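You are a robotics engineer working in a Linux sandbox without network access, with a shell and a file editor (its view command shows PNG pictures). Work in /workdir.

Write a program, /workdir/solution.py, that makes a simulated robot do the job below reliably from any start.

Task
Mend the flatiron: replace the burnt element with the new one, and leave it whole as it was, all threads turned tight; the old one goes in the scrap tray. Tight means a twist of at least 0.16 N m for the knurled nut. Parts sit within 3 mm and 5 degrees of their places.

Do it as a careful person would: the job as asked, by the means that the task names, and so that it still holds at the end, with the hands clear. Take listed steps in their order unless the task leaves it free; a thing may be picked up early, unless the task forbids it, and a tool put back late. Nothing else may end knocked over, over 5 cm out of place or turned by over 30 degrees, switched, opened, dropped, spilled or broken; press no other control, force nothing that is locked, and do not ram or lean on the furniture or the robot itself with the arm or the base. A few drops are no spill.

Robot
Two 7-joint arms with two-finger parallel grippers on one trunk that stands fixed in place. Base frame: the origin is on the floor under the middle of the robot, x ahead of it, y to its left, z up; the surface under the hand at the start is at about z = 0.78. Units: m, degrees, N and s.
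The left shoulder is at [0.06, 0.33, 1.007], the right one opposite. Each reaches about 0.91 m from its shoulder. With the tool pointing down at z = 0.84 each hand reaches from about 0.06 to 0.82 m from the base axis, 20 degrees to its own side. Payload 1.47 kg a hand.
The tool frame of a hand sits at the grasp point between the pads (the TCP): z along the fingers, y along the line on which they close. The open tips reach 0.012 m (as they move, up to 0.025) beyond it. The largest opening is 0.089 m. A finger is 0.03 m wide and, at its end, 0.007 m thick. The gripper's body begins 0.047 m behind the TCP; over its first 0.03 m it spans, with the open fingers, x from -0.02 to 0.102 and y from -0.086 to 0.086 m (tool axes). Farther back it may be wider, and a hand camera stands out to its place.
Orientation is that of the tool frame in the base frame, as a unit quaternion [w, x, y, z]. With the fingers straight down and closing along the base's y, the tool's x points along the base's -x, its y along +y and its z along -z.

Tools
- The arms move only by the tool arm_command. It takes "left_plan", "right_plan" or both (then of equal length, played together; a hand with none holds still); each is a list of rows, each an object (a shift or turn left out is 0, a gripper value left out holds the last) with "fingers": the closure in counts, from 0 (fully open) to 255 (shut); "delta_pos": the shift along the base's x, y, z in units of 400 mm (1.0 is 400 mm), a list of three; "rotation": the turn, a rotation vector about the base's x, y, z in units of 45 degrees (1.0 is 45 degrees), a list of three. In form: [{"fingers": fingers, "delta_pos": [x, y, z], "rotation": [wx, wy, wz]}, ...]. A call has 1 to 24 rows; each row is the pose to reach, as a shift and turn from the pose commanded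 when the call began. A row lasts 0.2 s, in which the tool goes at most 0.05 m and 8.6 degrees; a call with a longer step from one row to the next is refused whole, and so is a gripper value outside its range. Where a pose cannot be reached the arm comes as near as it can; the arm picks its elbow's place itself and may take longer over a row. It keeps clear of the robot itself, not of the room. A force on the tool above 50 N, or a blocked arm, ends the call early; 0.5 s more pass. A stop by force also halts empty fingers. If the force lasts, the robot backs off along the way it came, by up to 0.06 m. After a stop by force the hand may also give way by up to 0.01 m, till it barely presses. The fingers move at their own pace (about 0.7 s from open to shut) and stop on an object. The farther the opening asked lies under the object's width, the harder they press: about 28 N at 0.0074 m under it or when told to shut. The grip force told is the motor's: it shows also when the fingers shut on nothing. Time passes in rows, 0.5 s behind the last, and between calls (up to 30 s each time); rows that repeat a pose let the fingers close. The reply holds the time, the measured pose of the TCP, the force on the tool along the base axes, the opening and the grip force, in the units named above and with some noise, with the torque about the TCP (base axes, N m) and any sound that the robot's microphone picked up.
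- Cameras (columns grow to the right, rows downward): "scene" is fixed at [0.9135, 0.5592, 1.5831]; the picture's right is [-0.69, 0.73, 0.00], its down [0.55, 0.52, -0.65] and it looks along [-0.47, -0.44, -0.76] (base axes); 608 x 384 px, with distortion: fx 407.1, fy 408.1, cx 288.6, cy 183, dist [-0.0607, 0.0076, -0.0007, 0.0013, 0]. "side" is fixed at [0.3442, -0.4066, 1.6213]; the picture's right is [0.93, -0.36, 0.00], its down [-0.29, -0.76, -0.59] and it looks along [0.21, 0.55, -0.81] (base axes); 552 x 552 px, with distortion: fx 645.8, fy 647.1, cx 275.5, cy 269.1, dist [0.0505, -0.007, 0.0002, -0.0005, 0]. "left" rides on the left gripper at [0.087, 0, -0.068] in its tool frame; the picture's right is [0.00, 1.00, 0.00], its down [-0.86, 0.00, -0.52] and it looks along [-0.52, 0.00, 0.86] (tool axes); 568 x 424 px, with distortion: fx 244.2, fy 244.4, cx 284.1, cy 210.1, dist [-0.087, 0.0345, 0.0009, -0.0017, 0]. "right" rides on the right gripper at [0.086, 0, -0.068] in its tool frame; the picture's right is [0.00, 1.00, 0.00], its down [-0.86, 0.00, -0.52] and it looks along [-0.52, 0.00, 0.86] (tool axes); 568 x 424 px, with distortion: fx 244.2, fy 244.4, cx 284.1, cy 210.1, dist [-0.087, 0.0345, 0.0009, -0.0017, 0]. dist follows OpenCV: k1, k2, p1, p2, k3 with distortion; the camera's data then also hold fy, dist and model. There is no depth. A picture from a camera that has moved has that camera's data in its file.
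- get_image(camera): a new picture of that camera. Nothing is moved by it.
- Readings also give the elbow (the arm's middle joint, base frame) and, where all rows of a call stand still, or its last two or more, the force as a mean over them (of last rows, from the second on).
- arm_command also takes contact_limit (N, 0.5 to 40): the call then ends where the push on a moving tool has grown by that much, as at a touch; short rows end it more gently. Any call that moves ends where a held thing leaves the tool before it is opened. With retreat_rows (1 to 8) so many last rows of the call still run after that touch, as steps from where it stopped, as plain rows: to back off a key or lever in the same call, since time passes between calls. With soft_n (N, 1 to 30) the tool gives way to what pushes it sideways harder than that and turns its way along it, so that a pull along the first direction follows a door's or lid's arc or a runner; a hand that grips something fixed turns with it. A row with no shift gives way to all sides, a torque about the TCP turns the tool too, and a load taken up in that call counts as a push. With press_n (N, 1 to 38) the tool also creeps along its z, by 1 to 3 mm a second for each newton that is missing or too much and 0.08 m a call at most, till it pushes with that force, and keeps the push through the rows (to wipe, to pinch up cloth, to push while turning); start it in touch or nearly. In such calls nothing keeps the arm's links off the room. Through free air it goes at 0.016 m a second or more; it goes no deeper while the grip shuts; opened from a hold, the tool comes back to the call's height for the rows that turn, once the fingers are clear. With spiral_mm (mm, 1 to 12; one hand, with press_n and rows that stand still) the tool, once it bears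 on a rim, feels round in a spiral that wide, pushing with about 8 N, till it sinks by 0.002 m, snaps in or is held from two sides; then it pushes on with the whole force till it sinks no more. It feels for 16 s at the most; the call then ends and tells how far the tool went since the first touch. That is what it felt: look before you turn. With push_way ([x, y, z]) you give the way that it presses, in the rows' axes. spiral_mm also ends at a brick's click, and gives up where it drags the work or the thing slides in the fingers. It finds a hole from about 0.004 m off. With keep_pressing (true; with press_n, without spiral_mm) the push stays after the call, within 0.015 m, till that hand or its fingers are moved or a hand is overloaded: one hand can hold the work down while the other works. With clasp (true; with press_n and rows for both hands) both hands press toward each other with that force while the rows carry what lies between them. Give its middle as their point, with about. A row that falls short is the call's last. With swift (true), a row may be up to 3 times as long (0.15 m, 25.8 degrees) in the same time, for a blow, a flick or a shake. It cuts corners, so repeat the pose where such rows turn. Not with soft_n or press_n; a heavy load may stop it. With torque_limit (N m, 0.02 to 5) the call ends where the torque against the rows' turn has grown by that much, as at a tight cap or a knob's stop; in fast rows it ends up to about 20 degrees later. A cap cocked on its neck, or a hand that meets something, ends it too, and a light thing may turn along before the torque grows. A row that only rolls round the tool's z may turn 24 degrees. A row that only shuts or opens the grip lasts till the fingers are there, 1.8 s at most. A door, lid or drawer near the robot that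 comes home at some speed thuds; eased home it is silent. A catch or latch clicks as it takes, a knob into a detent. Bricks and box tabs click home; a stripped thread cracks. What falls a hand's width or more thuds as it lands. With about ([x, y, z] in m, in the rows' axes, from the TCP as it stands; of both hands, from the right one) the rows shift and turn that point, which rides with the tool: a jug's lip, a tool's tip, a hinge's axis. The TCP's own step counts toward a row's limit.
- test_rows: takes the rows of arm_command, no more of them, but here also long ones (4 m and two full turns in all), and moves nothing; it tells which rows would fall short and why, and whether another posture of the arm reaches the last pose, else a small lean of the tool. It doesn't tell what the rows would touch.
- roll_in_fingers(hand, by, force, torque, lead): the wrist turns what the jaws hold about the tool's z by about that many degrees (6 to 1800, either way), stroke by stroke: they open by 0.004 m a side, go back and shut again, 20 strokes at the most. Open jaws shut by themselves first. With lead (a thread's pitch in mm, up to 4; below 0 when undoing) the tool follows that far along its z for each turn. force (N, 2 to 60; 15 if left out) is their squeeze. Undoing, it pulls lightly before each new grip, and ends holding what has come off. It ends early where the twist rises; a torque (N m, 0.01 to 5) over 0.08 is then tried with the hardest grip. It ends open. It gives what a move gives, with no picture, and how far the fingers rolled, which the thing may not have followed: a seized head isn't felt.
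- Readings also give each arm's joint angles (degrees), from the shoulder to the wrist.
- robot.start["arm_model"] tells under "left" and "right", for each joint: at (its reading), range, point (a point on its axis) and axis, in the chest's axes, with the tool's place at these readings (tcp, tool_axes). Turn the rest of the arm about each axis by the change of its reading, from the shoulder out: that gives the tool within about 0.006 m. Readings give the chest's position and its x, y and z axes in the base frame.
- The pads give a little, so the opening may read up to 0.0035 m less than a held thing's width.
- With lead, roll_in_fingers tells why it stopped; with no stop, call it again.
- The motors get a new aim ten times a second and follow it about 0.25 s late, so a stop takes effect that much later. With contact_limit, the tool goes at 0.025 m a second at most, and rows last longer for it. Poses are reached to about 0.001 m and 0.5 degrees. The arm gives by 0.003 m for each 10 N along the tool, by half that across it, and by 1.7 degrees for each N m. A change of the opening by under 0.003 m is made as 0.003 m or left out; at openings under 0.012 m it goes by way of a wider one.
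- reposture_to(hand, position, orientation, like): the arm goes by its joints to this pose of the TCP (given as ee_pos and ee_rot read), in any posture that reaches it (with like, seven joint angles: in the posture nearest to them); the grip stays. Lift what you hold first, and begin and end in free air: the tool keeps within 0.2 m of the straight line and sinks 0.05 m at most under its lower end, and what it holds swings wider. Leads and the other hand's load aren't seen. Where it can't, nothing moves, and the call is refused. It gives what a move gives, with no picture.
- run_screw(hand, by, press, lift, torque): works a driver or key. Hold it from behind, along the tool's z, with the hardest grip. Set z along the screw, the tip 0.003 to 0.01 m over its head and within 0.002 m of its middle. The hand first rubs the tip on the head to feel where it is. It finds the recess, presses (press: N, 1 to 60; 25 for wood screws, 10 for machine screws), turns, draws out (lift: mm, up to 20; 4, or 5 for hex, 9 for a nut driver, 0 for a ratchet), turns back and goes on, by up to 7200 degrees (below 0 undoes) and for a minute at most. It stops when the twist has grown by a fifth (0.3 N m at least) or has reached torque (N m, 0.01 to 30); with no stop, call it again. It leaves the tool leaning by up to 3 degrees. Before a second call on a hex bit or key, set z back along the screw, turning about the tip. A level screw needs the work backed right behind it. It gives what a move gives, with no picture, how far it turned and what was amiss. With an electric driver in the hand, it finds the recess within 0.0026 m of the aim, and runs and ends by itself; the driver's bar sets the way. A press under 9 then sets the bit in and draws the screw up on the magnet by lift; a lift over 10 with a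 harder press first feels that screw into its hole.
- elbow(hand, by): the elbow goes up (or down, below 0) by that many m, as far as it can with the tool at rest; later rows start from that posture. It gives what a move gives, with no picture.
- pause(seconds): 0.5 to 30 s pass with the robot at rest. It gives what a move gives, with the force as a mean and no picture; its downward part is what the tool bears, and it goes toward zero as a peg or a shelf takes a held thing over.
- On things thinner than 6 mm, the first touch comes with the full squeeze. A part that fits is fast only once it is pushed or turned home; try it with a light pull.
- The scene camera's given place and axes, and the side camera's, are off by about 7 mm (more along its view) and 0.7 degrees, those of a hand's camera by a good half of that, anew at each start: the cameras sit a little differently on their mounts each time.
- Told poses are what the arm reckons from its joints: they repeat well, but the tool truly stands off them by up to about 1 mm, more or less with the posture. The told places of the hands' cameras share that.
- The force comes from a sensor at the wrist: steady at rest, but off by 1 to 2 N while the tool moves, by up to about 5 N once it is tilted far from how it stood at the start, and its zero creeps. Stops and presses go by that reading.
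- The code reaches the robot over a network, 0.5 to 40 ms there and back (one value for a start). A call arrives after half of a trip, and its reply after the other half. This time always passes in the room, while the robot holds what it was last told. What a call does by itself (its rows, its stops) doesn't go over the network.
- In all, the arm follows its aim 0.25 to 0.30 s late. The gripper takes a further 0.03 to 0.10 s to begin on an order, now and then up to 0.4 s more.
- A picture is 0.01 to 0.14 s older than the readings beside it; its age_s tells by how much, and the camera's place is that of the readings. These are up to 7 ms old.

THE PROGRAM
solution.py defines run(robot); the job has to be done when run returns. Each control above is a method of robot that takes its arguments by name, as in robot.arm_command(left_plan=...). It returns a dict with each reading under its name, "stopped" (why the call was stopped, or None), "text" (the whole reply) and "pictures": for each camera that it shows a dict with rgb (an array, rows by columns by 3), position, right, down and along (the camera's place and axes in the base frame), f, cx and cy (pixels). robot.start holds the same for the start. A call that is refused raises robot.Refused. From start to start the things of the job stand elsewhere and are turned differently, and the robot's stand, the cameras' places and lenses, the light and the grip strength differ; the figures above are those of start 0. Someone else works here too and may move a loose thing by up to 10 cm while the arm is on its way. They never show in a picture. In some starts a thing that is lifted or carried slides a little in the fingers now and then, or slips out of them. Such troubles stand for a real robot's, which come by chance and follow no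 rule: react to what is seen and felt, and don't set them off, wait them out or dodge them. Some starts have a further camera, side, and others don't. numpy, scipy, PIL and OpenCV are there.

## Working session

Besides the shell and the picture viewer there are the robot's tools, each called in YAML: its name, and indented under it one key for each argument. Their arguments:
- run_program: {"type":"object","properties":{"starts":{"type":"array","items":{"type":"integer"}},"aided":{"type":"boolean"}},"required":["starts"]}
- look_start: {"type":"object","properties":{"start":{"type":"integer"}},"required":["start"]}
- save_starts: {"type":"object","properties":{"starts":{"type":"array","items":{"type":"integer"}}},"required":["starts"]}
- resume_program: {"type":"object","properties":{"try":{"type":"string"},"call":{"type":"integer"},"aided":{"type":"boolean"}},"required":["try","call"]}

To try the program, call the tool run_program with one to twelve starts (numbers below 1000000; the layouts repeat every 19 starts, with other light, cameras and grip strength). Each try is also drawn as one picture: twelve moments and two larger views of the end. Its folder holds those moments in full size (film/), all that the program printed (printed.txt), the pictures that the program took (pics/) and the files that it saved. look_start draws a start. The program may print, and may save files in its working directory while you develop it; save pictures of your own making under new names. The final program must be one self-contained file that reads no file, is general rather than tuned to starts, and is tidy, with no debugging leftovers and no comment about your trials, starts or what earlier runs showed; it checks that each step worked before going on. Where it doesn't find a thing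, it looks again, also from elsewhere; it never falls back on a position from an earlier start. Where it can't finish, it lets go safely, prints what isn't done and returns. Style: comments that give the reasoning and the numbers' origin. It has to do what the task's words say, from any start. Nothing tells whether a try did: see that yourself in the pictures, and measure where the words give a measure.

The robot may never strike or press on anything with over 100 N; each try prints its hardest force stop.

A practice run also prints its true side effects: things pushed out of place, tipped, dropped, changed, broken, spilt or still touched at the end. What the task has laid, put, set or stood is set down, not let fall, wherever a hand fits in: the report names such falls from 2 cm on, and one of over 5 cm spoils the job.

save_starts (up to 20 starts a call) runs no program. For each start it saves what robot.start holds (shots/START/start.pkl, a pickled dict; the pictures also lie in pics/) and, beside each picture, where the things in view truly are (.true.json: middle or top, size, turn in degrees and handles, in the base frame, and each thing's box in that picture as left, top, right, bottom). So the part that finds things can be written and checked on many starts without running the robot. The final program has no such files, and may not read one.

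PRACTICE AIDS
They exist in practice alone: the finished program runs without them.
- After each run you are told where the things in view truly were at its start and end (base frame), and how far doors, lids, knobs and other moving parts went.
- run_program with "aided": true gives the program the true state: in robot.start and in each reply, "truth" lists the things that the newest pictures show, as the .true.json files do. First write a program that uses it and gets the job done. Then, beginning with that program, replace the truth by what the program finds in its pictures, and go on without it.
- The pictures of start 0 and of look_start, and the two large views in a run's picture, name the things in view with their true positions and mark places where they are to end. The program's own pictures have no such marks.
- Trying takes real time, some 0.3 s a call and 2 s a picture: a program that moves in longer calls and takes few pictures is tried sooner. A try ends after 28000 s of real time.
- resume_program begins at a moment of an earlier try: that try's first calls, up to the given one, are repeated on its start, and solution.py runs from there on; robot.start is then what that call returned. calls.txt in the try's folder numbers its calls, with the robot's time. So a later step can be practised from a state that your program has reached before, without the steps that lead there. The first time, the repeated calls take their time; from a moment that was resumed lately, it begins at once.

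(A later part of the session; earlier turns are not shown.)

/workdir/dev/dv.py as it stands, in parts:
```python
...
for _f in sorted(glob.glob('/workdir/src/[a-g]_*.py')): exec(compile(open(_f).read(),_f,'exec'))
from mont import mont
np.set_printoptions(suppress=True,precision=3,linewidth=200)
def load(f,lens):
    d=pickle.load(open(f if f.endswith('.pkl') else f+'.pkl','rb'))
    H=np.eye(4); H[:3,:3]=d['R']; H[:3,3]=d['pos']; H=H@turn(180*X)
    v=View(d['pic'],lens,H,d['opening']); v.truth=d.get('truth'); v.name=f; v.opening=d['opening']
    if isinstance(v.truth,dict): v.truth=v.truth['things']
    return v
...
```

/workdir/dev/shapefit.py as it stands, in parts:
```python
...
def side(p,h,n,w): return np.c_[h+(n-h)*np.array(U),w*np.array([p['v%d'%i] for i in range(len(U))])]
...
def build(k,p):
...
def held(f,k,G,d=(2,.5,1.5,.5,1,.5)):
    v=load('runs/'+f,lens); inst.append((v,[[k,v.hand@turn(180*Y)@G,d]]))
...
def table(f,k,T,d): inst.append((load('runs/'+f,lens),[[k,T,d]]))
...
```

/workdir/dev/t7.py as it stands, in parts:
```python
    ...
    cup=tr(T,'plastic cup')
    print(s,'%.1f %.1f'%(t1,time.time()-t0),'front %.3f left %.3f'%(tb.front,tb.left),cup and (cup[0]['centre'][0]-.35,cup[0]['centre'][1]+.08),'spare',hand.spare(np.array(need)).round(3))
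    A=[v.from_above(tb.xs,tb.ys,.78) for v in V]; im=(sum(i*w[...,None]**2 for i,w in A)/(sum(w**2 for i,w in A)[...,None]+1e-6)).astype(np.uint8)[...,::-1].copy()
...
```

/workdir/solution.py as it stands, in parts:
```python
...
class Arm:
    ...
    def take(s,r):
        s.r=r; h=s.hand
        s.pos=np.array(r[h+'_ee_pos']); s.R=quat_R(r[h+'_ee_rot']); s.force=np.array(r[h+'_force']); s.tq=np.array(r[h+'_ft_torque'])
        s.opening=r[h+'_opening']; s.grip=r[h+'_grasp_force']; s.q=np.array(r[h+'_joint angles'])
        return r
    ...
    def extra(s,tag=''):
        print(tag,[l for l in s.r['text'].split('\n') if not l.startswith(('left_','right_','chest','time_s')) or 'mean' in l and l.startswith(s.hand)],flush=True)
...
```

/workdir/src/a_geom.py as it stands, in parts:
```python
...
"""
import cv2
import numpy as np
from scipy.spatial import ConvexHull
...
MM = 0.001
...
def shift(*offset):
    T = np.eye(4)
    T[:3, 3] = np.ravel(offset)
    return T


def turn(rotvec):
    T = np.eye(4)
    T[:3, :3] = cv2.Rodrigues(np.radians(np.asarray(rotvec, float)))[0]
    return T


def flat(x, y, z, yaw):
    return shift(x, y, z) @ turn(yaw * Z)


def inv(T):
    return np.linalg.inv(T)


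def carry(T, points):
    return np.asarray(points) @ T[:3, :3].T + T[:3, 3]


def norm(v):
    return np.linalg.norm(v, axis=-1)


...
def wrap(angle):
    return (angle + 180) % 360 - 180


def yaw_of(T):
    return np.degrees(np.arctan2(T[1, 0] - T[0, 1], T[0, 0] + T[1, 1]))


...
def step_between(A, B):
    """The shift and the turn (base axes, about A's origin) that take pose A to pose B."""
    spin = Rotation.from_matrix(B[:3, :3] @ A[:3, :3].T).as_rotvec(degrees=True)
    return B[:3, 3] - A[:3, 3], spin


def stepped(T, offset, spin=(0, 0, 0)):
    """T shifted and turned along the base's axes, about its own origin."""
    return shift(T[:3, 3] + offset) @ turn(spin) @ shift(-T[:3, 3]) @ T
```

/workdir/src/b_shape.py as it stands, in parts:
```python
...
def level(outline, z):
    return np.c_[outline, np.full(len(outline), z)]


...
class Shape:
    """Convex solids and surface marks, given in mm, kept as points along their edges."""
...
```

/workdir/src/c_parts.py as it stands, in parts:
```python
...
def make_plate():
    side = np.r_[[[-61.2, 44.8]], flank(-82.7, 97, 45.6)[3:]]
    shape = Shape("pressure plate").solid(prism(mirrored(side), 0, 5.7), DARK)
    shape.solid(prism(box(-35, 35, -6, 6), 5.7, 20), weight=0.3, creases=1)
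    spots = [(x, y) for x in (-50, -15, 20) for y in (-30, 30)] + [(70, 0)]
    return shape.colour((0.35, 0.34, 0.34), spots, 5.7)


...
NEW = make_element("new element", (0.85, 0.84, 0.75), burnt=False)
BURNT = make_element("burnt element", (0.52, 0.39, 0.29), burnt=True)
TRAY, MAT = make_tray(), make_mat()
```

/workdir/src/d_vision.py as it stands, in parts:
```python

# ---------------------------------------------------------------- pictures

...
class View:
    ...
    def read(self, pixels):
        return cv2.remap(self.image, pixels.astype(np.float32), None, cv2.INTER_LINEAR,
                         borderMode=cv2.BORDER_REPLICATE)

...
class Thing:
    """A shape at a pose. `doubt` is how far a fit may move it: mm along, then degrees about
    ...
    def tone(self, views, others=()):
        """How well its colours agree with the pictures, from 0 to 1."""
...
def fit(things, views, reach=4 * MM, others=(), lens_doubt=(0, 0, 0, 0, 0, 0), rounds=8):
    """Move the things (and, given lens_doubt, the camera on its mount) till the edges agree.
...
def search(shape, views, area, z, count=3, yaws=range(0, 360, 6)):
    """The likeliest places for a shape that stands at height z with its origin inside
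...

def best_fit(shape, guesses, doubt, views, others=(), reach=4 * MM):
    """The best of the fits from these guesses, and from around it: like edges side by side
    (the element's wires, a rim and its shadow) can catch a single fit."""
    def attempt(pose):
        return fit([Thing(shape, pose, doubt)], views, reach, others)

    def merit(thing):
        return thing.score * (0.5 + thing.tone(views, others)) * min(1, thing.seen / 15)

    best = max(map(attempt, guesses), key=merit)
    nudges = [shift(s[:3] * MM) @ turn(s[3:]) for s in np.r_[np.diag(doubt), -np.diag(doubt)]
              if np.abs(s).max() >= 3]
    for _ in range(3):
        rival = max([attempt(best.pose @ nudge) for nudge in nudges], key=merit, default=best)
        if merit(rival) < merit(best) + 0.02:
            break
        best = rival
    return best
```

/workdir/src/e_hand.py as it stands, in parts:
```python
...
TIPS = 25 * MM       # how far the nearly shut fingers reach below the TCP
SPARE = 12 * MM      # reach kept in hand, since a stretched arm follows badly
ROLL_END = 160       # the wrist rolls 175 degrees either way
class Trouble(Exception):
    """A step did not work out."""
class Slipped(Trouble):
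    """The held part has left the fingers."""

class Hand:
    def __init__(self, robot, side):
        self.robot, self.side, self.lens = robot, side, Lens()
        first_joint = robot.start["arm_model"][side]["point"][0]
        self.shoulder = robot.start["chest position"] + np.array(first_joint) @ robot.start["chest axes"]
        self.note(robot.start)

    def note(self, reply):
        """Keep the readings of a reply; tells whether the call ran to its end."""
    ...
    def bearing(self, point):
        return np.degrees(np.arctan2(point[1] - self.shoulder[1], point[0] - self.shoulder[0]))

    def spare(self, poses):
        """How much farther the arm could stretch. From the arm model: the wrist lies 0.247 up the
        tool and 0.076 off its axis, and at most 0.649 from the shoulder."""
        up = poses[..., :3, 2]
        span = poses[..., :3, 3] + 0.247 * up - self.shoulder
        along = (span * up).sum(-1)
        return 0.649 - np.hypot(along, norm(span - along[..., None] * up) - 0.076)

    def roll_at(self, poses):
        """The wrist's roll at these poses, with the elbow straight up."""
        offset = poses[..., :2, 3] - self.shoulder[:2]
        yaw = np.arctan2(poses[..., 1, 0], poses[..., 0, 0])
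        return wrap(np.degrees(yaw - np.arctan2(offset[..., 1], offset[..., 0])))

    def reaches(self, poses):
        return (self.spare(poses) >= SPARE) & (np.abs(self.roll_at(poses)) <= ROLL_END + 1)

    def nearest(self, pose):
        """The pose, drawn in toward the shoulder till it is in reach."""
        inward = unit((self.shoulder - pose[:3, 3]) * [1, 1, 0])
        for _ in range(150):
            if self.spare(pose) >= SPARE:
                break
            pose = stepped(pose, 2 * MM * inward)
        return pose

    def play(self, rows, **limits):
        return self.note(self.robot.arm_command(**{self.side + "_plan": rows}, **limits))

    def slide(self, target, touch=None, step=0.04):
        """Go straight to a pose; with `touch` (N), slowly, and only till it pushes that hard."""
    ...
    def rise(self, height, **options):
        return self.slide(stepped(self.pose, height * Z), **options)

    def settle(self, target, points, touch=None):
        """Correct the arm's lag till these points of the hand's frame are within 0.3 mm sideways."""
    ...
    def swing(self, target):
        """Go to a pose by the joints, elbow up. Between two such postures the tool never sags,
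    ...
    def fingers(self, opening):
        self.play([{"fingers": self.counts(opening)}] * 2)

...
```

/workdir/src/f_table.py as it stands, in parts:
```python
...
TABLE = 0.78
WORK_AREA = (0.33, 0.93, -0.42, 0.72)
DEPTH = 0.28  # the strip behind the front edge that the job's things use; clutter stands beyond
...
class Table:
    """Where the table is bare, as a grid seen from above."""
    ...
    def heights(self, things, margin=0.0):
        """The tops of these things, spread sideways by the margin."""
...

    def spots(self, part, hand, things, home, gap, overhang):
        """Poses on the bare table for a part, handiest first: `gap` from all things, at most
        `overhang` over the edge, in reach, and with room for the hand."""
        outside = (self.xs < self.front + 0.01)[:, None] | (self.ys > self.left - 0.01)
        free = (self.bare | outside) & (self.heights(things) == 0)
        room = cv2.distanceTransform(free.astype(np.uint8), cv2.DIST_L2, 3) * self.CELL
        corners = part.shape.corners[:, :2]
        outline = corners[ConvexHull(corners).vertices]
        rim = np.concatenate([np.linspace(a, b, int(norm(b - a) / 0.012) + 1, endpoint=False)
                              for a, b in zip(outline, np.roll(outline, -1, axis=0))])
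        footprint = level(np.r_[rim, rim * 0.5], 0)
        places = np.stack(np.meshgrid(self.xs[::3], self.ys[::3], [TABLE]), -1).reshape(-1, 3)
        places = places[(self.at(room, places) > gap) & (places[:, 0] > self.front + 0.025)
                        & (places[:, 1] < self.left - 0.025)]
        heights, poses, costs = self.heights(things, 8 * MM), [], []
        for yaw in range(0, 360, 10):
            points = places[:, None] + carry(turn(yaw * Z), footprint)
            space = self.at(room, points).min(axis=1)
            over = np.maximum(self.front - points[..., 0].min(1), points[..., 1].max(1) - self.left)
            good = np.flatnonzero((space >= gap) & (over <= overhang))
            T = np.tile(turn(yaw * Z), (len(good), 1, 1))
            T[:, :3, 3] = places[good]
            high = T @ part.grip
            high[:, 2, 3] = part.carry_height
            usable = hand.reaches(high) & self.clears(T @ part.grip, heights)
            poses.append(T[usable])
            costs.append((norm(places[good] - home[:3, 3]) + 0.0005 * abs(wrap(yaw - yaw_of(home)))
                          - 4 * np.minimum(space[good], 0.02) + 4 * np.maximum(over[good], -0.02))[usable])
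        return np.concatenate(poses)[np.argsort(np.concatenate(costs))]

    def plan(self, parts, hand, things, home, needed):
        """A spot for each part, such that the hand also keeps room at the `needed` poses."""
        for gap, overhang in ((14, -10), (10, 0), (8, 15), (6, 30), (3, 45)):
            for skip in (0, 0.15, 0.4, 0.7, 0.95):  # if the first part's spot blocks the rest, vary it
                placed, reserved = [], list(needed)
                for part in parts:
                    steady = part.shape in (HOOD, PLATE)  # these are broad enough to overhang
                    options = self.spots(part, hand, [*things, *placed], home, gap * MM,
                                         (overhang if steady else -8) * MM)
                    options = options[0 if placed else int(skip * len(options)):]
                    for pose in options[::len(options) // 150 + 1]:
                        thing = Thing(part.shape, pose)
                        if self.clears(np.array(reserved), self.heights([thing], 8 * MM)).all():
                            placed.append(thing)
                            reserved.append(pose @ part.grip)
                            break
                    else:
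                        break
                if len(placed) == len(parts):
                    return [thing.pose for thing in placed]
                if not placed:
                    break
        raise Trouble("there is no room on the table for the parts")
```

```bash
cd /workdir; cut -c1-200 runs/008_start0/printed.txt | head -12; grep -n "lean\|Ry\|down(yaw" runs/00[789]_start0/solution.py | tail -12 | cut -c1-220; python3 - <<'E'
import pickle,glob
seen={}
for f in glob.glob('runs/010_start1/*.pkl'):
    d=pickle.load(open(f,'rb')); T=d.get('truth') or []
    if isinstance(T,dict): T=T['things']
    for t in T: seen[t['name']]=t
for t in seen.values(): print({k:v for k,v in t.items() if k!='box'})
E
```

```text
start t 410.5 pos [0.5403 0.2297 0.9346] ypr [-61.2   0.    0. ] F [-0.4 -0.3 -0.6] T [ 0.04 -0.05  0.  ] open 0.0248 27.9 q [ 80.   18.1 -73.9 114.8  19.9  61.5 116. ] stop 
repost t 413.5 pos [0.5403 0.2293 0.9605] ypr [-29.9  -0.1   0.1] F [-0.6 -0.7 -0.6] T [ 0.08 -0.07  0.01] open 0.0248 27.7 q [ 15.1   4.3  -3.4 113.    0.2  62.5 161.7] stop 
set on t 416.9 pos [0.5426 0.2293 0.9284] ypr [-30.    0.1  -0.4] F [-0.5 -0.4  0.5] T [ 0.08 -0.02  0.  ] open 0.0248 27.6 q [ 15.    6.8  -3.5 115.3   0.9  58.1 161.1] stop stopped in row 5 (left ha
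   T knurled nut [0.543, 0.23, 0.908] [0.026, 0.025, 0.012] -30.0 1 [0.902, 0.914]
   T knurled nut [0.539, 0.129, 0.9] [0.026, 0.025, 0.012] -92.0 0 [0.894, 0.906]
set on t 420.6 pos [0.5417 0.2299 0.9284] ypr [-30.   -0.1   0.1] F [-0.2 -0.3 -0.1] T [ 0.03 -0.04  0.  ] open 0.0248 28.1 q [ 15.1   6.4  -3.5 115.9   0.4  57.6 161.5] stop stopped in row 5 (left ha
   T knurled nut [0.542, 0.23, 0.908] [0.026, 0.025, 0.012] -30.0 1 [0.902, 0.914]
   T knurled nut [0.539, 0.129, 0.9] [0.026, 0.025, 0.012] -92.0 0 [0.894, 0.906]
  0.8s t 421.4 pos [0.5419 0.2297 0.9284] ypr [-50.1  -0.2   0.1] F [-0.9 -0.5  2.2] T [ 0.01 -0.05  0.  ] open 0.0248 27.6 q [ 14.1   6.4  -2.5 115.9   0.4  57.5 141.3] stop 
   T knurled nut [0.542, 0.23, 0.908] [0.026, 0.025, 0.012] -50.0 1 [0.902, 0.914]
   T knurled nut [0.539, 0.129, 0.9] [0.026, 0.025, 0.012] -92.0 0 [0.894, 0.906]
  3.2s t 424.6 pos [0.5412 0.2291 0.9273] ypr [ 9.6  0.4 -0.1] F [-2.8 -1.7  2.2] T [-0.03  0.05  0.01] open 0.0248 27.9 q [  -0.9    6.8   13.1  115.6   -1.5   58.  -157.5] stop 
runs/007_start0/solution.py:7:def Ry(d): return Rot.from_euler('y',d,degrees=True).as_matrix()
runs/007_start0/solution.py:10:def down(yaw=0,pitch=0,roll=0): return Rz(yaw)@Ry(pitch)@Rx(roll)@DOWN
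runs/007_start0/solution.py:91:    R=down(yaw); ax=Rz(yaw)[:,0]; ay=Rz(yaw)[:,1]; Z=np.array([0,0,1.])
runs/007_start0/solution.py:112:    e=g-0.083*ax; R2=down(yaw-180)
runs/007_start0/solution.py:115:    L.move(e+0.95*Z); L.move(R=down(yaw-90)); L.move(R=R)
runs/008_start0/solution.py:7:def Ry(d): return Rot.from_euler('y',d,degrees=True).as_matrix()
runs/008_start0/solution.py:10:def down(yaw=0,pitch=0,roll=0): return Rz(yaw)@Ry(pitch)@Rx(roll)@DOWN
runs/009_start0/solution.py:7:def Ry(d): return Rot.from_euler('y',d,degrees=True).as_matrix()
runs/009_start0/solution.py:10:def down(yaw=0,pitch=0,roll=0): return Rz(yaw)@Ry(pitch)@Rx(roll)@DOWN
{'name': 'flatiron base', 'centre': [0.667, 0.179, 0.843], 'size': [0.199, 0.108, 0.118], 'yaw': -81.0, 'tilt': 0, 'foot_top_z': [0.784, 0.902]}
{'name': 'new element', 'centre': [0.609, 0.426, 0.801], 'size': [0.183, 0.094, 0.016], 'yaw': 139.0, 'tilt': 6, 'foot_top_z': [0.782, 0.82]}
{'name': 'chrome hood', 'centre': [0.667, 0.179, 0.812], 'size': [0.198, 0.107, 0.04], 'yaw': -81.0, 'tilt': 0, 'foot_top_z': [0.792, 0.832]}
{'name': 'red flatiron handle', 'centre': [0.664, 0.198, 0.853], 'size': [0.145, 0.026, 0.07], 'yaw': -81.0, 'tilt': 0, 'foot_top_z': [0.818, 0.888]}
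{'name': 'knurled nut', 'centre': [0.674, 0.139, 0.894], 'size': [0.026, 0.025, 0.012], 'yaw': -81.0, 'tilt': 0, 'foot_top_z': [0.888, 0.9]}
{'name': 'scrap', 'top': [0.628, -0.1, 0.784], 'size': [0.229, 0.129], 'yaw': -80.0}
{'name': 'grey silicone mat', 'centre': [0.667, 0.179, 0.782], 'size': [0.25, 0.15, 0.004], 'yaw': -81.0, 'tilt': 0, 'foot_top_z': [0.78, 0.784]}
{'name': 'flatiron leaflet', 'centre': [0.92, 0.267, 0.913], 'size': [0.42, 0.193, 0.265], 'yaw': -78.0, 'tilt': 0, 'foot_top_z': [0.78, 1.045]}
{'name': 'scrap tray', 'centre': [0.628, -0.1, 0.791], 'size': [0.235, 0.135, 0.022], 'yaw': -80.0, 'tilt': 0, 'foot_top_z': [0.78, 0.802]}
{'name': 'element rest', 'centre': [0.666, 0.492, 0.788], 'size': [0.21, 0.11, 0.016], 'yaw': -87.0, 'tilt': 0, 'foot_top_z': [0.78, 0.796]}
{'name': 'plastic cup', 'centre': [0.83, 0.57, 0.83], 'size': [0.074, 0.072, 0.1], 'yaw': -90.0, 'tilt': 0, 'foot_top_z': [0.78, 0.88]}
{'name': 'measuring jug', 'centre': [1.01, 0.53, 0.852], 'size': [0.173, 0.12, 0.145], 'yaw': 110.0, 'tilt': 0, 'foot_top_z': [0.78, 0.925], 'handles': [[0.983, 0.605, 0.86]]}
```

View /workdir/shots/2/pics/000_scene.png

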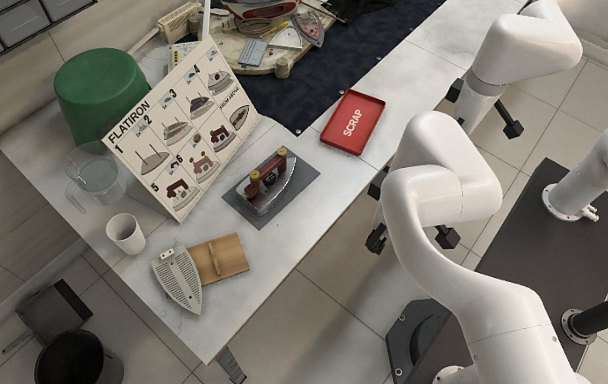

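```bash
cd /workdir; cat > src/g_job.py <<'E'

# ---------------------------------------------------------------- the job

SOLE = TABLE + 4 * MM                # the iron stands on its mat
STUD_TIP = 118.5 * MM                # above the sole's underside, as the seats are
CARRY = SOLE + STUD_TIP + 20 * MM    # parts travel with their undersides this high
GAPE = 55 * MM                       # 8 mm a side round the widest grip, the hood's dial
NUT_SEAT = 104 * MM
THREAD = 6.1 * MM                    # a nut's way from tight to free, at 1 mm a turn
STROKE = 2 * ROLL_END
LEAD = STROKE / 360 * MM
TIGHT = 0.21                         # N m: 0.16 is asked, and the reading is good to 0.03

UPRIGHT = (3, 3, 0.5, 0.5, 0.5, 3)   # doubts (see Thing) for what stands on a level top
ASKEW = (6, 6, 8, 8, 6, 4)           # and for what may lie across something
IN_HAND = (3, 0.5, 3, 0.7, 4, 1)     # the pads centre a part, but let it slide and nod


def leaned(pose, pitch=0, roll=0):
    """A hand's pose leaned about the finger tips, and raised so that their corners go no lower."""
    lift = 11 * MM * abs(np.sin(np.radians(pitch)))
    return pose @ shift(0, 0, lift - TIPS) @ turn(roll * X) @ turn(pitch * Y) @ shift(0, 0, TIPS)


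class Part(Thing):
    """Something to grip. In mm: its seat on the base (x, z), the TCP's place on it (x, z), its
    width there, and how far above its underside the holes begin."""

    def __init__(self, shape, seat, grip, width, hole_height=0, lean=0, droop=0):
        super().__init__(shape, np.eye(4), UPRIGHT)
        self.seat = shift(seat[0] * MM, 0, seat[1] * MM)
        self.grip = leaned(shift(grip[0] * MM, 0, grip[1] * MM), lean)
        self.width = width * MM
        self.holes = level([(x, 0) for x in ((0,) if shape is NUT else STUDS)], hole_height) * MM
        self.carry_height = CARRY + self.grip[2, 3] + droop * MM
        self.spot = None

    def hand_above(self, pose):
        """Where the hand travels when it has the part level over this pose."""
        hand = turn(yaw_of(pose) * Z) @ self.grip
        hand[:3, 3] = *(pose @ self.grip)[:2, 3], self.carry_height
        return hand

    def lies_at(self, pose, within):
        return norm(carry(self.pose, self.holes) - carry(pose, self.holes)).max() < within


class Job:
    def __init__(self, robot):
        self.robot, self.hand = robot, Hand(robot, "left")
        self.nuts = [Part(NUT, (x, NUT_SEAT / MM), (0, 27.5), 25.4) for x in STUDS]
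        for nut in self.nuts:
            nut.doubt = (3, 3, 0.5, 0.5, 0.5, 0)
        self.handle = Part(HANDLE, (0, 34), (0, 74), 23.9)
        self.hood = Part(HOOD, (0, 8), (0, 54), 37.2, hole_height=24)
        self.plate = Part(PLATE, (0, 10.5), (0, 34.5), 12.7)
        # An element is held by its terminal block, so its nose droops. The burnt one is taken
        # with the wrist leaning back, which lets the arm reach farther into the tray.
        self.burnt = Part(BURNT, (0, 8), (-79, 30), 34.1, lean=-18, droop=12)
        self.new = Part(NEW, (0, 8), (-79, 30), 34.1, droop=12)
        self.new.doubt = ASKEW
        self.iron = Part(BASE, (0, 0), (0, 108), 23.9)
        self.iron.doubt = (3, 3, 0.2, 0, 0, 2)
        self.iron.carry_height = self.nuts[0].carry_height
        self.mat, self.tray = (Thing(shape, np.eye(4), (5, 5, 0.2, 0, 0, 3)) for shape in (MAT, TRAY))
        self.stack, self.aside = [], [self.new]
        self.restack([self.burnt, self.plate, self.hood, self.handle, *self.nuts])
        self.held = self.hold = self.table = None  # the part in the hand, and its pose there

    def restack(self, stack):
        """Note what is on the base now, and make the iron's model to match."""
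        self.aside = [part for part in dict.fromkeys(self.aside + self.stack) if part not in stack]
        self.stack = stack
        self.iron.shape = Shape("iron").add(BASE, np.eye(4))
        for part in stack[stack.index(self.hood) if self.hood in stack else 0:]:
            self.iron.shape.add(part.shape, part.seat)

    def seat_of(self, part):
        return self.iron.pose @ part.seat

    def around(self, thing):
        """The things that may hide some of this one."""
        return [other for other in (self.iron, self.tray, *self.aside) if other is not thing]

    # ---- looking

    def survey(self, turned=0):
        """Two views of the whole work area, from over the table's edge."""
        views = []
        for y in (0.42, 0.08):
            self.hand.swing(flat(0.45, y, 1.10, 180 + turned))
            views.append(self.hand.look())
        return views

    def circle(self, point, rolls):
        """Views of a place from several sides."""
        views = []
        for roll in rolls:
            self.travel(flat(*point[:2], 0.99, self.hand.bearing(point) + roll), spare=0.04)
            views.append(self.hand.look())
        return views

    def match(self, thing, guesses, views, doubt=None, reach=4 * MM):
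        """Fit a thing from these guesses, and take the pose if the pictures bear it out."""
        others = self.around(thing)
        found = best_fit(thing.shape, guesses, doubt or thing.doubt, views, others, reach)
        if not is_real(found, views, others):
            return False
        thing.pose, thing.score = found.pose, found.score
        return True

    def scan(self, thing, views, area=WORK_AREA):
        """Find a thing anywhere in an area."""
        if thing is self.iron or not isinstance(thing, Part):
            z, doubt = SOLE if thing is self.iron else TABLE, thing.doubt
        else:
            z, doubt = TABLE + (15 if thing is self.new else 3) * MM, ASKEW[:5] + (4 * (thing.shape is not NUT),)
        guesses = search(thing.shape, views, area, z, yaws=[yaw_of(thing.pose)] if thing.shape is NUT else range(0, 360, 6))
        rivals = [nut.pose for nut in self.nuts if thing in self.nuts and nut is not thing]
        guesses = [g for g in guesses if all(norm((g - other)[:2, 3]) > 15 * MM for other in rivals)]
        return bool(guesses) and self.match(thing, guesses, views, doubt, 6 * MM)

    def calibrate(self):
        """Find the iron, and from it and its mat, seen from five sides, how the camera truly sits."""
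        for turned in (0, 25, -20):
            self.hand.lens.error = np.eye(4)
            views = self.survey(turned)
            rough = [best_fit(thing.shape, search(thing.shape, views, WORK_AREA, z), (8, 8, 3, 0, 0, 4), views, reach=8 * MM)
                     for thing, z in ((self.iron, SOLE), (self.mat, TABLE))]
            self.iron.pose, self.mat.pose = (flat(*thing.pose[:2, 3], z, yaw_of(thing.pose))
                                             for thing, z in zip(rough, (SOLE, TABLE)))
            close = self.circle(self.iron.pose[:3, 3], (-90, 25, 140))
            views += close
            mount = (3, 3, 5, 0.5, 0.5, 0.5)
            fit([self.mat], views, 10 * MM, [self.iron], mount)
            yaws = yaw_of(self.iron.pose) + np.r_[-12:13:3, 168:193:3]
            guesses = search(self.iron.shape, close, square(self.iron.pose, 0.03), SOLE, 2, yaws)
            self.iron.pose = best_fit(self.iron.shape, guesses, self.iron.doubt, close, reach=3 * MM).pose
            fit([self.iron, self.mat], views, 2 * MM, lens_doubt=mount)
            if self.iron.score > 0.45 and self.mat.score > 0.6:
                return views
        raise Trouble("the iron was not found")

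    def hunt(self, thing):
        """Look for a thing that is not where it was: near there first, then everywhere."""
        views = self.circle(thing.pose[:3, 3], (-100, 130))
        if thing in self.aside and self.fell_back(thing, views):
            return
        if self.scan(thing, views, square(thing.pose, 0.14)) or self.scan(thing, self.survey()):
            return
        raise Trouble(f"the {thing.shape.name} was not found")

    def fell_back(self, part, views):
        """Whether a part that was lost over the studs has dropped onto its seat."""
        if part.lies_at(stepped(self.seat_of(part), (part.pose - self.seat_of(part))[2, 3] * Z), 15 * MM):
            if self.match(part, [self.seat_of(part)], views) and part.lies_at(self.seat_of(part), 3 * MM):
                self.restack(self.stack + [part])
                return True
        return False

    def viewpoint(self, thing):
        """From above its grip; for what has none in reach, with the camera looking outward."""
        if isinstance(thing, Part):
            pose = thing.hand_above(self.seat_of(thing) if thing in self.stack else thing.pose)
            if self.hand.spare(pose) > -0.04:
                return pose
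        return flat(*thing.pose[:2, 3], 0.99, self.hand.bearing(thing.pose[:3, 3]) + 140)

    def find(self, thing):
        """Go over a thing and take its pose afresh, since anything may have been moved."""
        for _ in range(4):
            start = self.viewpoint(thing)
            self.travel(start)
            whole = self.iron if thing in self.stack else thing
            views = [self.hand.look()]
            if not self.match(whole, [whole.pose], views):
                self.hunt(whole)
            elif norm((self.viewpoint(thing) - start)[:3, 3]) < 12 * MM:
                for part in self.stack:
                    part.pose = self.seat_of(part)
                return views
        raise Trouble(f"the {thing.shape.name} could not be made out")

    def measure_hold(self):
        """How the held part sits in the fingers."""
        part, view = self.held, self.hand.look()
        if abs(self.hand.opening - part.width) > 4 * MM:
            raise Slipped("the fingers are empty")
        part.pose = self.hand.pose @ self.hold
        doubt = {NUT: (3, 0.5, 0.5, 0.3, 1, 0), HOOD: (2, 0.5, 3, 0.7, 4, 4)}.get(part.shape, IN_HAND)
        if not self.match(part, [part.pose], [view], doubt):
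            raise Trouble("it hangs too crookedly in the fingers")
        self.hold = inv(self.hand.pose) @ part.pose
        return view

    # ---- moving parts

    def travel(self, target, spare=SPARE):
        """Go to a pose at carrying height, or as near to it as the arm reaches."""
        hand = self.hand
        target = hand.nearest(target, spare)
        offset, spin = step_between(hand.pose, target)
        if norm(offset) < 0.06 and norm(spin) < 20:
            if norm(offset) > 2 * MM or norm(spin) > 1:
                hand.slide(target)
            return
        sides = [hand.roll_at(pose) + hand.bearing(pose[:3, 3]) > 0 for pose in (hand.pose, target)]
        if self.held in (self.new, self.burnt) and sides[0] != sides[1]:
            # The long nose swings out toward the clutter at the back, so turn near the table's edge.
            x, y, z = (hand.pose + target)[:3, 3] / 2
            hand.swing(flat(min(x, self.table.front + DEPTH - 0.19), y, z, 0) @ turn_of(self.held.grip))
        hand.swing(target)

    def grasp(self, part, pose):
        """Come down on a part and shut the fingers; slowly, once there is anything to meet."""
        hand = self.hand
        if part in self.stack:
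            start = stepped(pose, (hand.pose - pose)[2, 3] * Z)
        else:
            start = pose @ shift(0, 0, 0.03)
        hand.slide(hand.nearest(start))
        if not hand.slide(pose, touch=4) and norm((hand.pose - pose)[:3, 3]) > 2.5 * MM:
            raise Trouble("the fingers met something on the way down")
        hand.fingers(0)
        if abs(hand.opening - part.width) > 3 * MM:
            raise Trouble("the fingers did not shut on it")

    def release(self):
        """Open the fingers and rise straight to where the hand clears the studs."""
        if self.held:
            self.held.pose, self.held = self.hand.pose @ self.hold, None
        if abs(self.hand.opening - GAPE) > 3 * MM:
            self.hand.fingers(GAPE)
        self.lift(self.iron.carry_height)

    def lift(self, height):
        """Rise to a height; slowly near the studs, where a part may jam and lift the iron."""
        hand = self.hand
        way = height - hand.pose[2, 3]
        if way < 2 * MM:
            return
        at_studs = norm((hand.pose - self.iron.pose)[:2, 3]) < 0.1
        if not hand.rise(way if at_studs else min(way, 0.03), touch=10 if self.held else None):
            raise Trouble("it caught on something on the way up")
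        if height - hand.pose[2, 3] > 2 * MM:
            hand.slide(hand.nearest(stepped(hand.pose, (height - hand.pose[2, 3]) * Z)))

    def pick(self, part):
        if part in self.nuts and part in self.stack:
            self.unscrew(part)
        else:
            self.travel(part.hand_above(part.pose))
            self.grasp(part, part.pose @ part.grip)
        if part is self.new:
            part.spot = part.pose  # where it can be laid back for a fresh grip
        self.held, self.hold = part, inv(part.grip)
        self.restack([other for other in self.stack if other is not part])
        self.lift(part.carry_height)

    def lay(self, part, pose):
        """Set the held part down at a pose, and let go only once it rests."""
        hand = self.hand
        self.travel(part.hand_above(pose))
        self.measure_hold()
        target = pose @ inv(self.hold)
        hand.slide(hand.nearest(stepped(target, 0.03 * Z), 0))
        if hand.slide(stepped(target, 5 * MM * Z), touch=4):
            hand.slide(stepped(target, -8 * MM * Z), touch=3, step=2 * MM)
        if (hand.pose - target)[2, 3] > 6 * MM:
            raise Blocked("something is in the way")
        self.release()

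    def park(self, part):
        self.lay(part, part.spot)

    def parked(self, part):
        return part in self.aside and part.lies_at(part.spot, 12 * MM)

    def scrap_pose(self):
        """The burnt element in the tray, heel toward the arm, tipped sideways if the reach needs it."""
        for tip in sorted(range(-24, 25, 3), key=abs):
            for end in (0, 180):
                pose = self.tray.pose @ flat(0, 0, 4 * MM + 47 * MM * abs(np.sin(np.radians(tip))), end) @ turn(tip * X)
                nose_out = pose[:2, 0] @ (pose[:2, 3] - self.hand.shoulder[:2]) > 0
                if nose_out and self.hand.spare(stepped(pose, 0.03 * Z) @ self.burnt.grip) > SPARE:
                    return pose
        raise Trouble("the scrap tray is out of reach")

    def scrap(self, part):
        part.spot, part.doubt = self.scrap_pose(), ASKEW
        self.park(part)

    def scrapped(self, part):
        x, y, z = carry(inv(self.tray.pose) @ part.pose, [8 * MM, 0, 0])
        return part in self.aside and abs(x) < 0.035 and abs(y) < 0.03 and z < 0.014

    def mount(self, part):
        """Thread the held part onto the studs and lower it to its seat.

        The holes leave 1.3 mm of play. A miss shows as a push, or as the part nodding in the
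        fingers; then it is measured anew and tried a little to one side."""
        hand = self.hand
        self.travel(part.hand_above(self.seat_of(part)))
        view = self.measure_hold()
        if part.shape in (NUT, HANDLE) and not self.match(self.iron, [self.iron.pose], [view]):
            raise Trouble("the iron is not where it was")
        entry = STUD_TIP - part.holes[0, 2] - part.seat[2, 3]

        def at(height, aim):
            return self.seat_of(part) @ shift(*aim, height) @ inv(self.hold)

        ring = [(1, 0), (-1, 0), (0, 1), (0, -1), (1, 1), (-1, -1), (1, -1), (-1, 1)]
        for aim in np.array([(0, 0), *ring]) * 1.3 * MM:
            holes = carry(self.hold, part.holes)
            hand.settle(at(entry + 4 * MM, aim), holes, touch=3)
            if hand.slide(at(entry - 5 * MM, aim), touch=3, step=2 * MM):
                self.measure_hold()
                if (carry(self.hold, part.holes) - holes)[:, 2].max() < 2.5 * MM:
                    break
            hand.rise(10 * MM)
            self.measure_hold()
        else:
            raise Trouble("its holes did not find the studs")
        if entry < 10 * MM or hand.slide(at(5 * MM, aim), touch=5):
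            hand.slide(at(-4 * MM, aim), touch=4, step=2 * MM)
        if abs((hand.pose - at(0, aim))[2, 3]) > 3 * MM:
            raise Trouble("it did not come to rest on its seat")
        self.release()
        part.pose = self.seat_of(part)
        self.restack(self.stack + [part])

    def mounted(self, part):
        return part in self.stack

    def draw_in(self, part, needed):
        """Shift a part toward the shoulder, if the hand poses `needed` for it are out of reach."""
        hand = self.hand
        way = max(((hand.nearest(pose, SPARE + 3 * MM) - pose)[:3, 3] for pose in needed), key=norm)
        if min(hand.spare(pose) for pose in needed) >= SPARE:
            return False
        leans = sorted(np.ndindex(13, 7), key=lambda k: abs(k[0] - 6) + 3 * abs(k[1] - 3))
        grips = [leaned(part.pose @ part.grip, 5 * (i - 6), 5 * (j - 3)) for i, j in leans]
        grip = next((pose for pose in grips if hand.spare(pose @ shift(0, 0, 0.03)) >= SPARE), None)
        if grip is None:
            raise Trouble(f"the {part.shape.name} is out of reach")
        self.travel(stepped(grip, (part.carry_height - grip[2, 3]) * Z))
        self.grasp(part, grip)
        hand.rise(8 * MM, step=2 * MM)
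        hand.slide(stepped(hand.pose, way), step=5 * MM)
        hand.slide(stepped(grip, way - 2 * MM * Z), step=2 * MM)
        part.pose = stepped(part.pose, way)
        self.release()
        return True

    def bring_iron_near(self):
        for _ in range(3):
            self.find(self.iron)
            if not self.draw_in(self.iron, [part.hand_above(part.pose) for part in self.stack]):
                return
        raise Trouble("the iron is out of reach")

    def transfer(self, part, put, arrived, goal=None):
        """Find, take and put a part till a fresh look shows that it has arrived."""
        for _ in range(6):
            try:
                self.free_hand()
                if goal:
                    self.find(goal)
                self.find(part)
                if not arrived(part):
                    if part in self.aside and self.draw_in(part, [stepped(part.pose @ part.grip, 0.03 * Z)]):
                        continue
                    self.pick(part)
                    put(part)
                    self.find(part)
                if arrived(part):
                    return
            except Trouble as trouble:
                print(f"{part.shape.name}: {trouble}")
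                if isinstance(trouble, Slipped):
                    self.release()
        raise Trouble(f"the {part.shape.name} could not be put in its place")

    def free_hand(self):
        """Start afresh after a failed step: whatever is still held goes back to its spot."""
        if self.held:
            self.lift(self.held.carry_height)
            self.park(self.held)
        self.release()

    # ---- the nuts

    def take_nut(self, nut, roll):
        """Grip a nut on its stud, with the wrist at this roll."""
        place = self.seat_of(nut)[:3, 3]
        nut.pose = flat(*place, self.hand.bearing(place) + roll)
        self.travel(nut.hand_above(nut.pose))
        self.grasp(nut, nut.pose @ nut.grip)

    def unscrew(self, nut):
        """Turn it off stroke by stroke, following the thread, till a light pull lifts it."""
        hand = self.hand
        self.take_nut(nut, -ROLL_END)
        for _ in range(12):
            hand.roll(STROKE, 0, LEAD * Z)
            nut.seat[2, 3] = min(nut.seat[2, 3] + LEAD, NUT_SEAT + THREAD)
            if nut.seat[2, 3] >= NUT_SEAT + THREAD:
                start = stepped(hand.pose, (SOLE + nut.seat[2, 3] + nut.grip[2, 3] - hand.pose[2, 3]) * Z)
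                if hand.rise(10 * MM, touch=6, step=2 * MM):
                    return
                hand.slide(start)
            hand.roll(-STROKE, nut.width + 7 * MM)
        raise Trouble("it does not come off")

    def screw_on(self, nut):
        """Run a nut down till the twist rises, then turn it tight. Tells whether it is home."""
        hand = self.hand
        self.take_nut(nut, ROLL_END)
        for _ in range(12):
            sink = min(LEAD, nut.seat[2, 3] - NUT_SEAT)
            free = hand.roll(-STROKE, 0, -sink * Z, torque_limit=0.1)
            nut.seat[2, 3] -= sink
            if not free:
                return nut.seat[2, 3] < NUT_SEAT + 1.5 * MM and self.tighten(nut)
            hand.roll(STROKE, nut.width + 7 * MM)
        return False

    def tighten(self, nut):
        """Turn in small steps, reading the twist at rest. The pads ride over the knurls at about
        the twist that is wanted, so each fresh grip gets its chance."""
        hand = self.hand
        nut.seat[2, 3] = NUT_SEAT
        for _ in range(4):
            hand.roll(max(-90 - hand.roll_at(hand.pose), 10), nut.width + 7 * MM)
            zero = hand.twist
            for _ in range(12):
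                hand.roll(-4, 0, pace=2)
                if hand.twist - zero >= TIGHT:
                    return True
        return False

    def fasten(self, nut):
        for _ in range(3):
            self.transfer(nut, self.mount, self.mounted, self.iron)
            try:
                if self.screw_on(nut):
                    self.release()
                    return
            except Trouble as trouble:
                print(f"nut: {trouble}")
            self.transfer(nut, self.park, self.parked)
        raise Trouble("a nut could not be turned tight")

    # ---- the steps

    def prepare(self):
        """Clear the right hand away, find everything, and choose a spot for each part."""
        idle = Hand(self.robot, "right")
        idle.slide(stepped(idle.pose, np.array([0.30, -0.42, 1.12]) - idle.pose[:3, 3]))
        self.hand.fingers(0)
        views = self.calibrate()
        for thing in (self.tray, self.new):
            if not (self.scan(thing, views[:2]) or self.scan(thing, self.survey(25))):
                raise Trouble(f"the {thing.shape.name} was not found")
        views += self.circle(self.new.pose[:3, 3], (140, -70))
        self.match(self.new, [self.new.pose], views[-2:], reach=6 * MM)
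        self.table = Table(views, self.mat, self.new)
        self.release()
        self.bring_iron_near()
        parts = [self.hood, self.plate, self.handle, *self.nuts]
        needed = [self.seat_of(self.burnt) @ self.burnt.grip, self.new.pose @ self.new.grip,
                  self.scrap_pose() @ self.burnt.grip]
        spots = self.table.plan(parts, self.hand, [self.mat, self.iron, self.tray, self.new], self.iron.pose, needed)
        for part, spot in zip(parts, spots):
            part.spot = spot

    def steps(self):
        covers = [self.handle, self.hood, self.plate]
        return [("finding the things", self.prepare),
                *[(f"taking off the {part.shape.name}", partial(self.transfer, part, self.park, self.parked))
                  for part in self.nuts + covers],
                ("scrapping the burnt element", partial(self.transfer, self.burnt, self.scrap, self.scrapped, self.tray)),
                *[(f"fitting the {part.shape.name}", partial(self.transfer, part, self.mount, self.mounted, self.iron))
                  for part in [self.new] + covers[::-1]],
                *[("screwing a nut on", partial(self.fasten, nut)) for nut in self.nuts]]

    def withdraw(self):
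        """Set down what is held, or at the worst lower it where it is, and take the hand away."""
        try:
            self.free_hand()
        except Trouble:
            with suppress(Trouble):
                self.hand.rise(-0.2, touch=4)
            self.release()
        self.hand.swing(flat(0.40, 0.36, 1.10, 0))


def run(robot):
    job = Job(robot)
    steps = job.steps()
    try:
        while steps:
            steps[0][1]()
            steps.pop(0)
        print("The flatiron is mended, and the burnt element is in the scrap tray.")
    except (Trouble, robot.Refused) as trouble:
        print(f"Stopped: {trouble}. Not done: {', '.join(name for name, _ in steps)}.")
    with suppress(Trouble, robot.Refused):
        job.withdraw()
E
python3 - <<'E'
import re
def sub(f,a,b):
    s=open(f).read(); assert a in s,(f,a); open(f,'w').write(s.replace(a,b,1))
sub('src/a_geom.py','import cv2\n','from contextlib import suppress\nfrom functools import partial\n\nimport cv2\n')
sub('src/a_geom.py','def inv(T):','def turn_of(T):\n    return shift(-T[:3, 3]) @ T\n\n\ndef inv(T):')
sub('src/e_hand.py','''    def nearest(self, pose):''','''    def nearest(self, pose, spare=SPARE):''')
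sub('src/e_hand.py','if self.spare(pose) >= SPARE:','if self.spare(pose) >= spare:')
sub('src/e_hand.py','class Hand:','class Blocked(Trouble):\n    """The place for the held part is taken."""\n\n\nclass Hand:')
sub('src/d_vision.py','def best_fit(','''def square(pose, half):
    x, y = pose[:2, 3]
    return x - half, x + half, y - half, y + half


def is_real(thing, views, others):
    """Whether a fit has found the thing itself."""
    return thing.seen > 12 and thing.score > 0.4 and thing.tone(views, others) > 0.3


def best_fit(''')
# planner: spots at full stretch in the last tiers, and clutter behind the strip counts as tall
sub('src/f_table.py','def spots(self, part, hand, things, home, gap, overhang):','def spots(self, part, hand, things, home, gap, overhang, stretch):')
sub('src/f_table.py','''`overhang` over the edge, in reach, and with room for the hand."""''','''`overhang` over the edge, with room for the hand, and in reach at carrying height
        (with `stretch`, just above the table)."""''')
sub('src/f_table.py','''        for yaw in range(0, 360, 10):''','''        heights[self.xs > self.front + DEPTH + 0.03] = np.inf
        for yaw in range(0, 360, 10):''')
sub('src/f_table.py','high[:, 2, 3] = part.carry_height','high[:, 2, 3] = high[:, 2, 3] + 0.04 if stretch else part.carry_height')
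sub('src/f_table.py','for gap, overhang in ((14, -10), (10, 0), (8, 15), (6, 30), (3, 45)):','for gap, overhang, stretch in ((14, -10, 0), (10, 0, 0), (8, 15, 0), (8, 15, 1), (6, 30, 1), (3, 40, 1)):')
sub('src/f_table.py','(overhang if steady else -8) * MM)','(overhang if steady else -8) * MM, stretch)')
E
cat > dev/log.py <<'E'


# ======== development logging (not part of the final program) ========
import pickle, time, traceback
np.set_printoptions(suppress=True, precision=2, linewidth=220)
_L = open('log.txt', 'w'); _S = {'t': 0, 'n': 0, 'truth': [], 'd': 0, 'job': None}
def _log(*a): print('%6.1f' % _S['t'], '  ' * _S['d'], *a, file=_L, flush=True)
def _ps(T):
    e = Rotation.from_matrix(T[:3, :3]).as_euler('ZYX', degrees=True)
    return '(%.1f %.1f %.1f | %.1f %.1f %.1f)' % (*(T[:3, 3] * 1000), *e)
_print = print
def print(*a, **k):
    _print(*a, **k)
    if 'file' not in k: _print('%6.1f' % _S['t'], 'PRINT', *a, file=_L, flush=True)
_note = Hand.note
def note(self, r):
    _S['t'] = r['time_s']; self.reply = r
    if r.get('truth') is not None: _S['truth'] = r['truth']['things'] if isinstance(r['truth'], dict) else r['truth']
    try: return _note(self, r)
    finally:
        s = self.side
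        if not r.get('pictures') or s not in r['pictures']:
            _log('  .', _ps(self.pose), 'F', np.array(r[s + '_force']), 'tz', self.twist, 'op %.1f' % (self.opening * 1000), r[s + '_grasp_force'],
                 'q', np.array(r[s + '_joint angles']).round().astype(int)[[0, 2, 6]], (self.stopped or '')[:110].replace('(left hand)', ''),
                 *[l for l in r.get('text', '').split('\n') if 'sound' in l or 'heard' in l or 'short' in l])
Hand.note = note
_look = Hand.look
def look(self):
    v = _look(self); _S['n'] += 1; v.n = _S['n']
    pic = dict(self.reply['pictures'][self.side]); pic['rgb'] = cv2.imencode('.png', pic['rgb'])[1]
    j = _S['job']
    pickle.dump({'pic': pic, 'hand': self.pose, 'opening': self.opening, 'truth': _S['truth'], 'lens': self.lens.error, 't': _S['t'],
                 'iron': j.iron.pose, 'stack': [(p.shape.name, p.seat.copy()) for p in j.stack], 'aside': [(p.shape.name, p.pose) for p in j.aside],
                 'held': j.held and (j.held.shape.name, j.hold)}, open('v%03d.pkl' % v.n, 'wb'))
    _log('look', v.n); return v
Hand.look = look
_NAMES = {'iron': ('flatiron base', 10, 59), 'hood': ('chrome hood', 10, 20), 'handle': ('red flatiron handle', -9, 35), 'nut': ('knurled nut', 0, 6),
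          'pressure plate': ('plate', 18, 10), 'new element': ('new element', 8.5, 8), 'burnt element': ('burnt', 8.5, 8), 'scrap tray': ('scrap tray', 0, 11), 'mat': ('mat', 0, 2)}
def _err(t):
    n, x, z = _NAMES[t.shape.name]; c = carry(t.pose, [x * MM, 0, z * MM])
    T = sorted([u for u in _S['truth'] if n in u['name'] and 'centre' in u], key=lambda u: norm(c - u['centre']))
    return 'ERR %s yaw %.1f tilt %s' % (((c - T[0]['centre']) * 1000).round(1), wrap(yaw_of(t.pose) - T[0]['yaw']), T[0].get('tilt')) if T else ''
_real = is_real
def is_real(t, views, others):
    r = _real(t, views, others)
    _log('FIT', t.shape.name, [v.n for v in views], 'score %.2f tone %.2f seen %d' % (t.score, t.tone(views, others), t.seen), bool(r), _ps(t.pose), _err(t)); return r
def _wrap(name, after=None):
    f = getattr(Job, name)
    def g(self, *a, **k):
        _S['job'] = self
        _log(name.upper(), *[x.shape.name for x in a[:1] if isinstance(x, Thing)]); _S['d'] += 1; c = time.process_time()
        try:
            r = f(self, *a, **k)
            if after: _log('=>', after(self, r), 'cpu %.1f' % (time.process_time() - c))
            return r
        finally: _S['d'] -= 1
    setattr(Job, name, g)
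for _n in 'hunt find grasp release pick lay mount transfer unscrew fasten withdraw'.split(): _wrap(_n)
_wrap('calibrate', lambda j, r: 'lens %s iron %s %.2f %.2f %s' % (_ps(j.hand.lens.error), _ps(j.iron.pose), j.iron.score, j.mat.score, _err(j.iron)))
_wrap('measure_hold', lambda j, r: 'hold - nominal ' + _ps(j.held.grip @ j.hold))
_wrap('prepare', lambda j, r: 'front %.3f left %.3f ' % (j.table.front, j.table.left) + ' '.join(_ps(p.spot) for p in j.stack[1:]))
for _n in 'screw_on tighten draw_in'.split(): _wrap(_n, lambda j, r: r)
_run = run
def run(robot):
    try: _run(robot)
    except Exception: _log(traceback.format_exc()); _print(traceback.format_exc()[-900:])
    _print('end t', _S['t'], 'pictures', _S['n'])
E
cat > build.sh <<'E'
#!/bin/bash
# ./build.sh [dev [extra.py]] -> solution.py
cd /workdir
python3 - "$@" <<'P'
import glob,sys
s='\n'.join(open(f).read() for f in sorted(glob.glob('src/[a-g]_*.py')))
if len(sys.argv)>1:
    for f in ['dev/log.py']+sys.argv[2:]: s+='\n'+open(f).read()
compile(s,'solution.py','exec'); open('solution.py','w').write(s); print(s.count('\n'),'lines')
P
E
chmod +x build.sh; ./build.sh dev; sed -i 's/^from mont/from mont/' dev/dv.py; time python3 dev/t7.py
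```

```text
1402 lines
1 0.3 3.3 front 0.480 left 0.648 (0.48, 0.6499999999999999) spare [0.125 0.104 0.073]
2 0.2 3.6 front 0.530 left 0.650 (0.53, 0.6499999999999999) spare [ 0.045 -0.034  0.004]
3 0.2 2.6 front 0.427 left 0.598 (0.43000000000000005, 0.6) spare [0.145 0.19  0.091]
5 0.3 5.2 front 0.480 left 0.598 (0.48, 0.6) spare [0.173 0.204 0.001]
6 0.2 5.9 front 0.580 left 0.603 (0.5800000000000001, 0.6) spare [ 0.044 -0.017 -0.063]
9 0.3 5.7 front 0.430 left 0.650 (0.43000000000000005, 0.6499999999999999) spare [0.222 0.177 0.133]
10 0.2 4.4 front 0.580 left 0.550 (0.5800000000000001, 0.5499999999999999) spare [ 0.079  0.004 -0.084]
11 0.2 2.9 front 0.427 left 0.550 (0.43000000000000005, 0.5499999999999999) spare [0.233 0.068 0.034]
13 0.2 2.8 front 0.432 left 0.552 (0.43000000000000005, 0.5499999999999999) spare [0.16  0.192 0.054]
14 0.3 4.4 front 0.432 left 0.650 (0.43000000000000005, 0.6499999999999999) spare [0.202 0.092 0.08 ]
16 0.2 9.1 front 0.380 left 0.600 (0.38, 0.6) spare [0.256 0.297 0.116]
17 0.3 4.4 front 0.530 left 0.698 (0.53, 0.7) spare [0.116 0.136 0.059]
real	0m57.881s
user	0m57.503s
sys	0m0.731s
```

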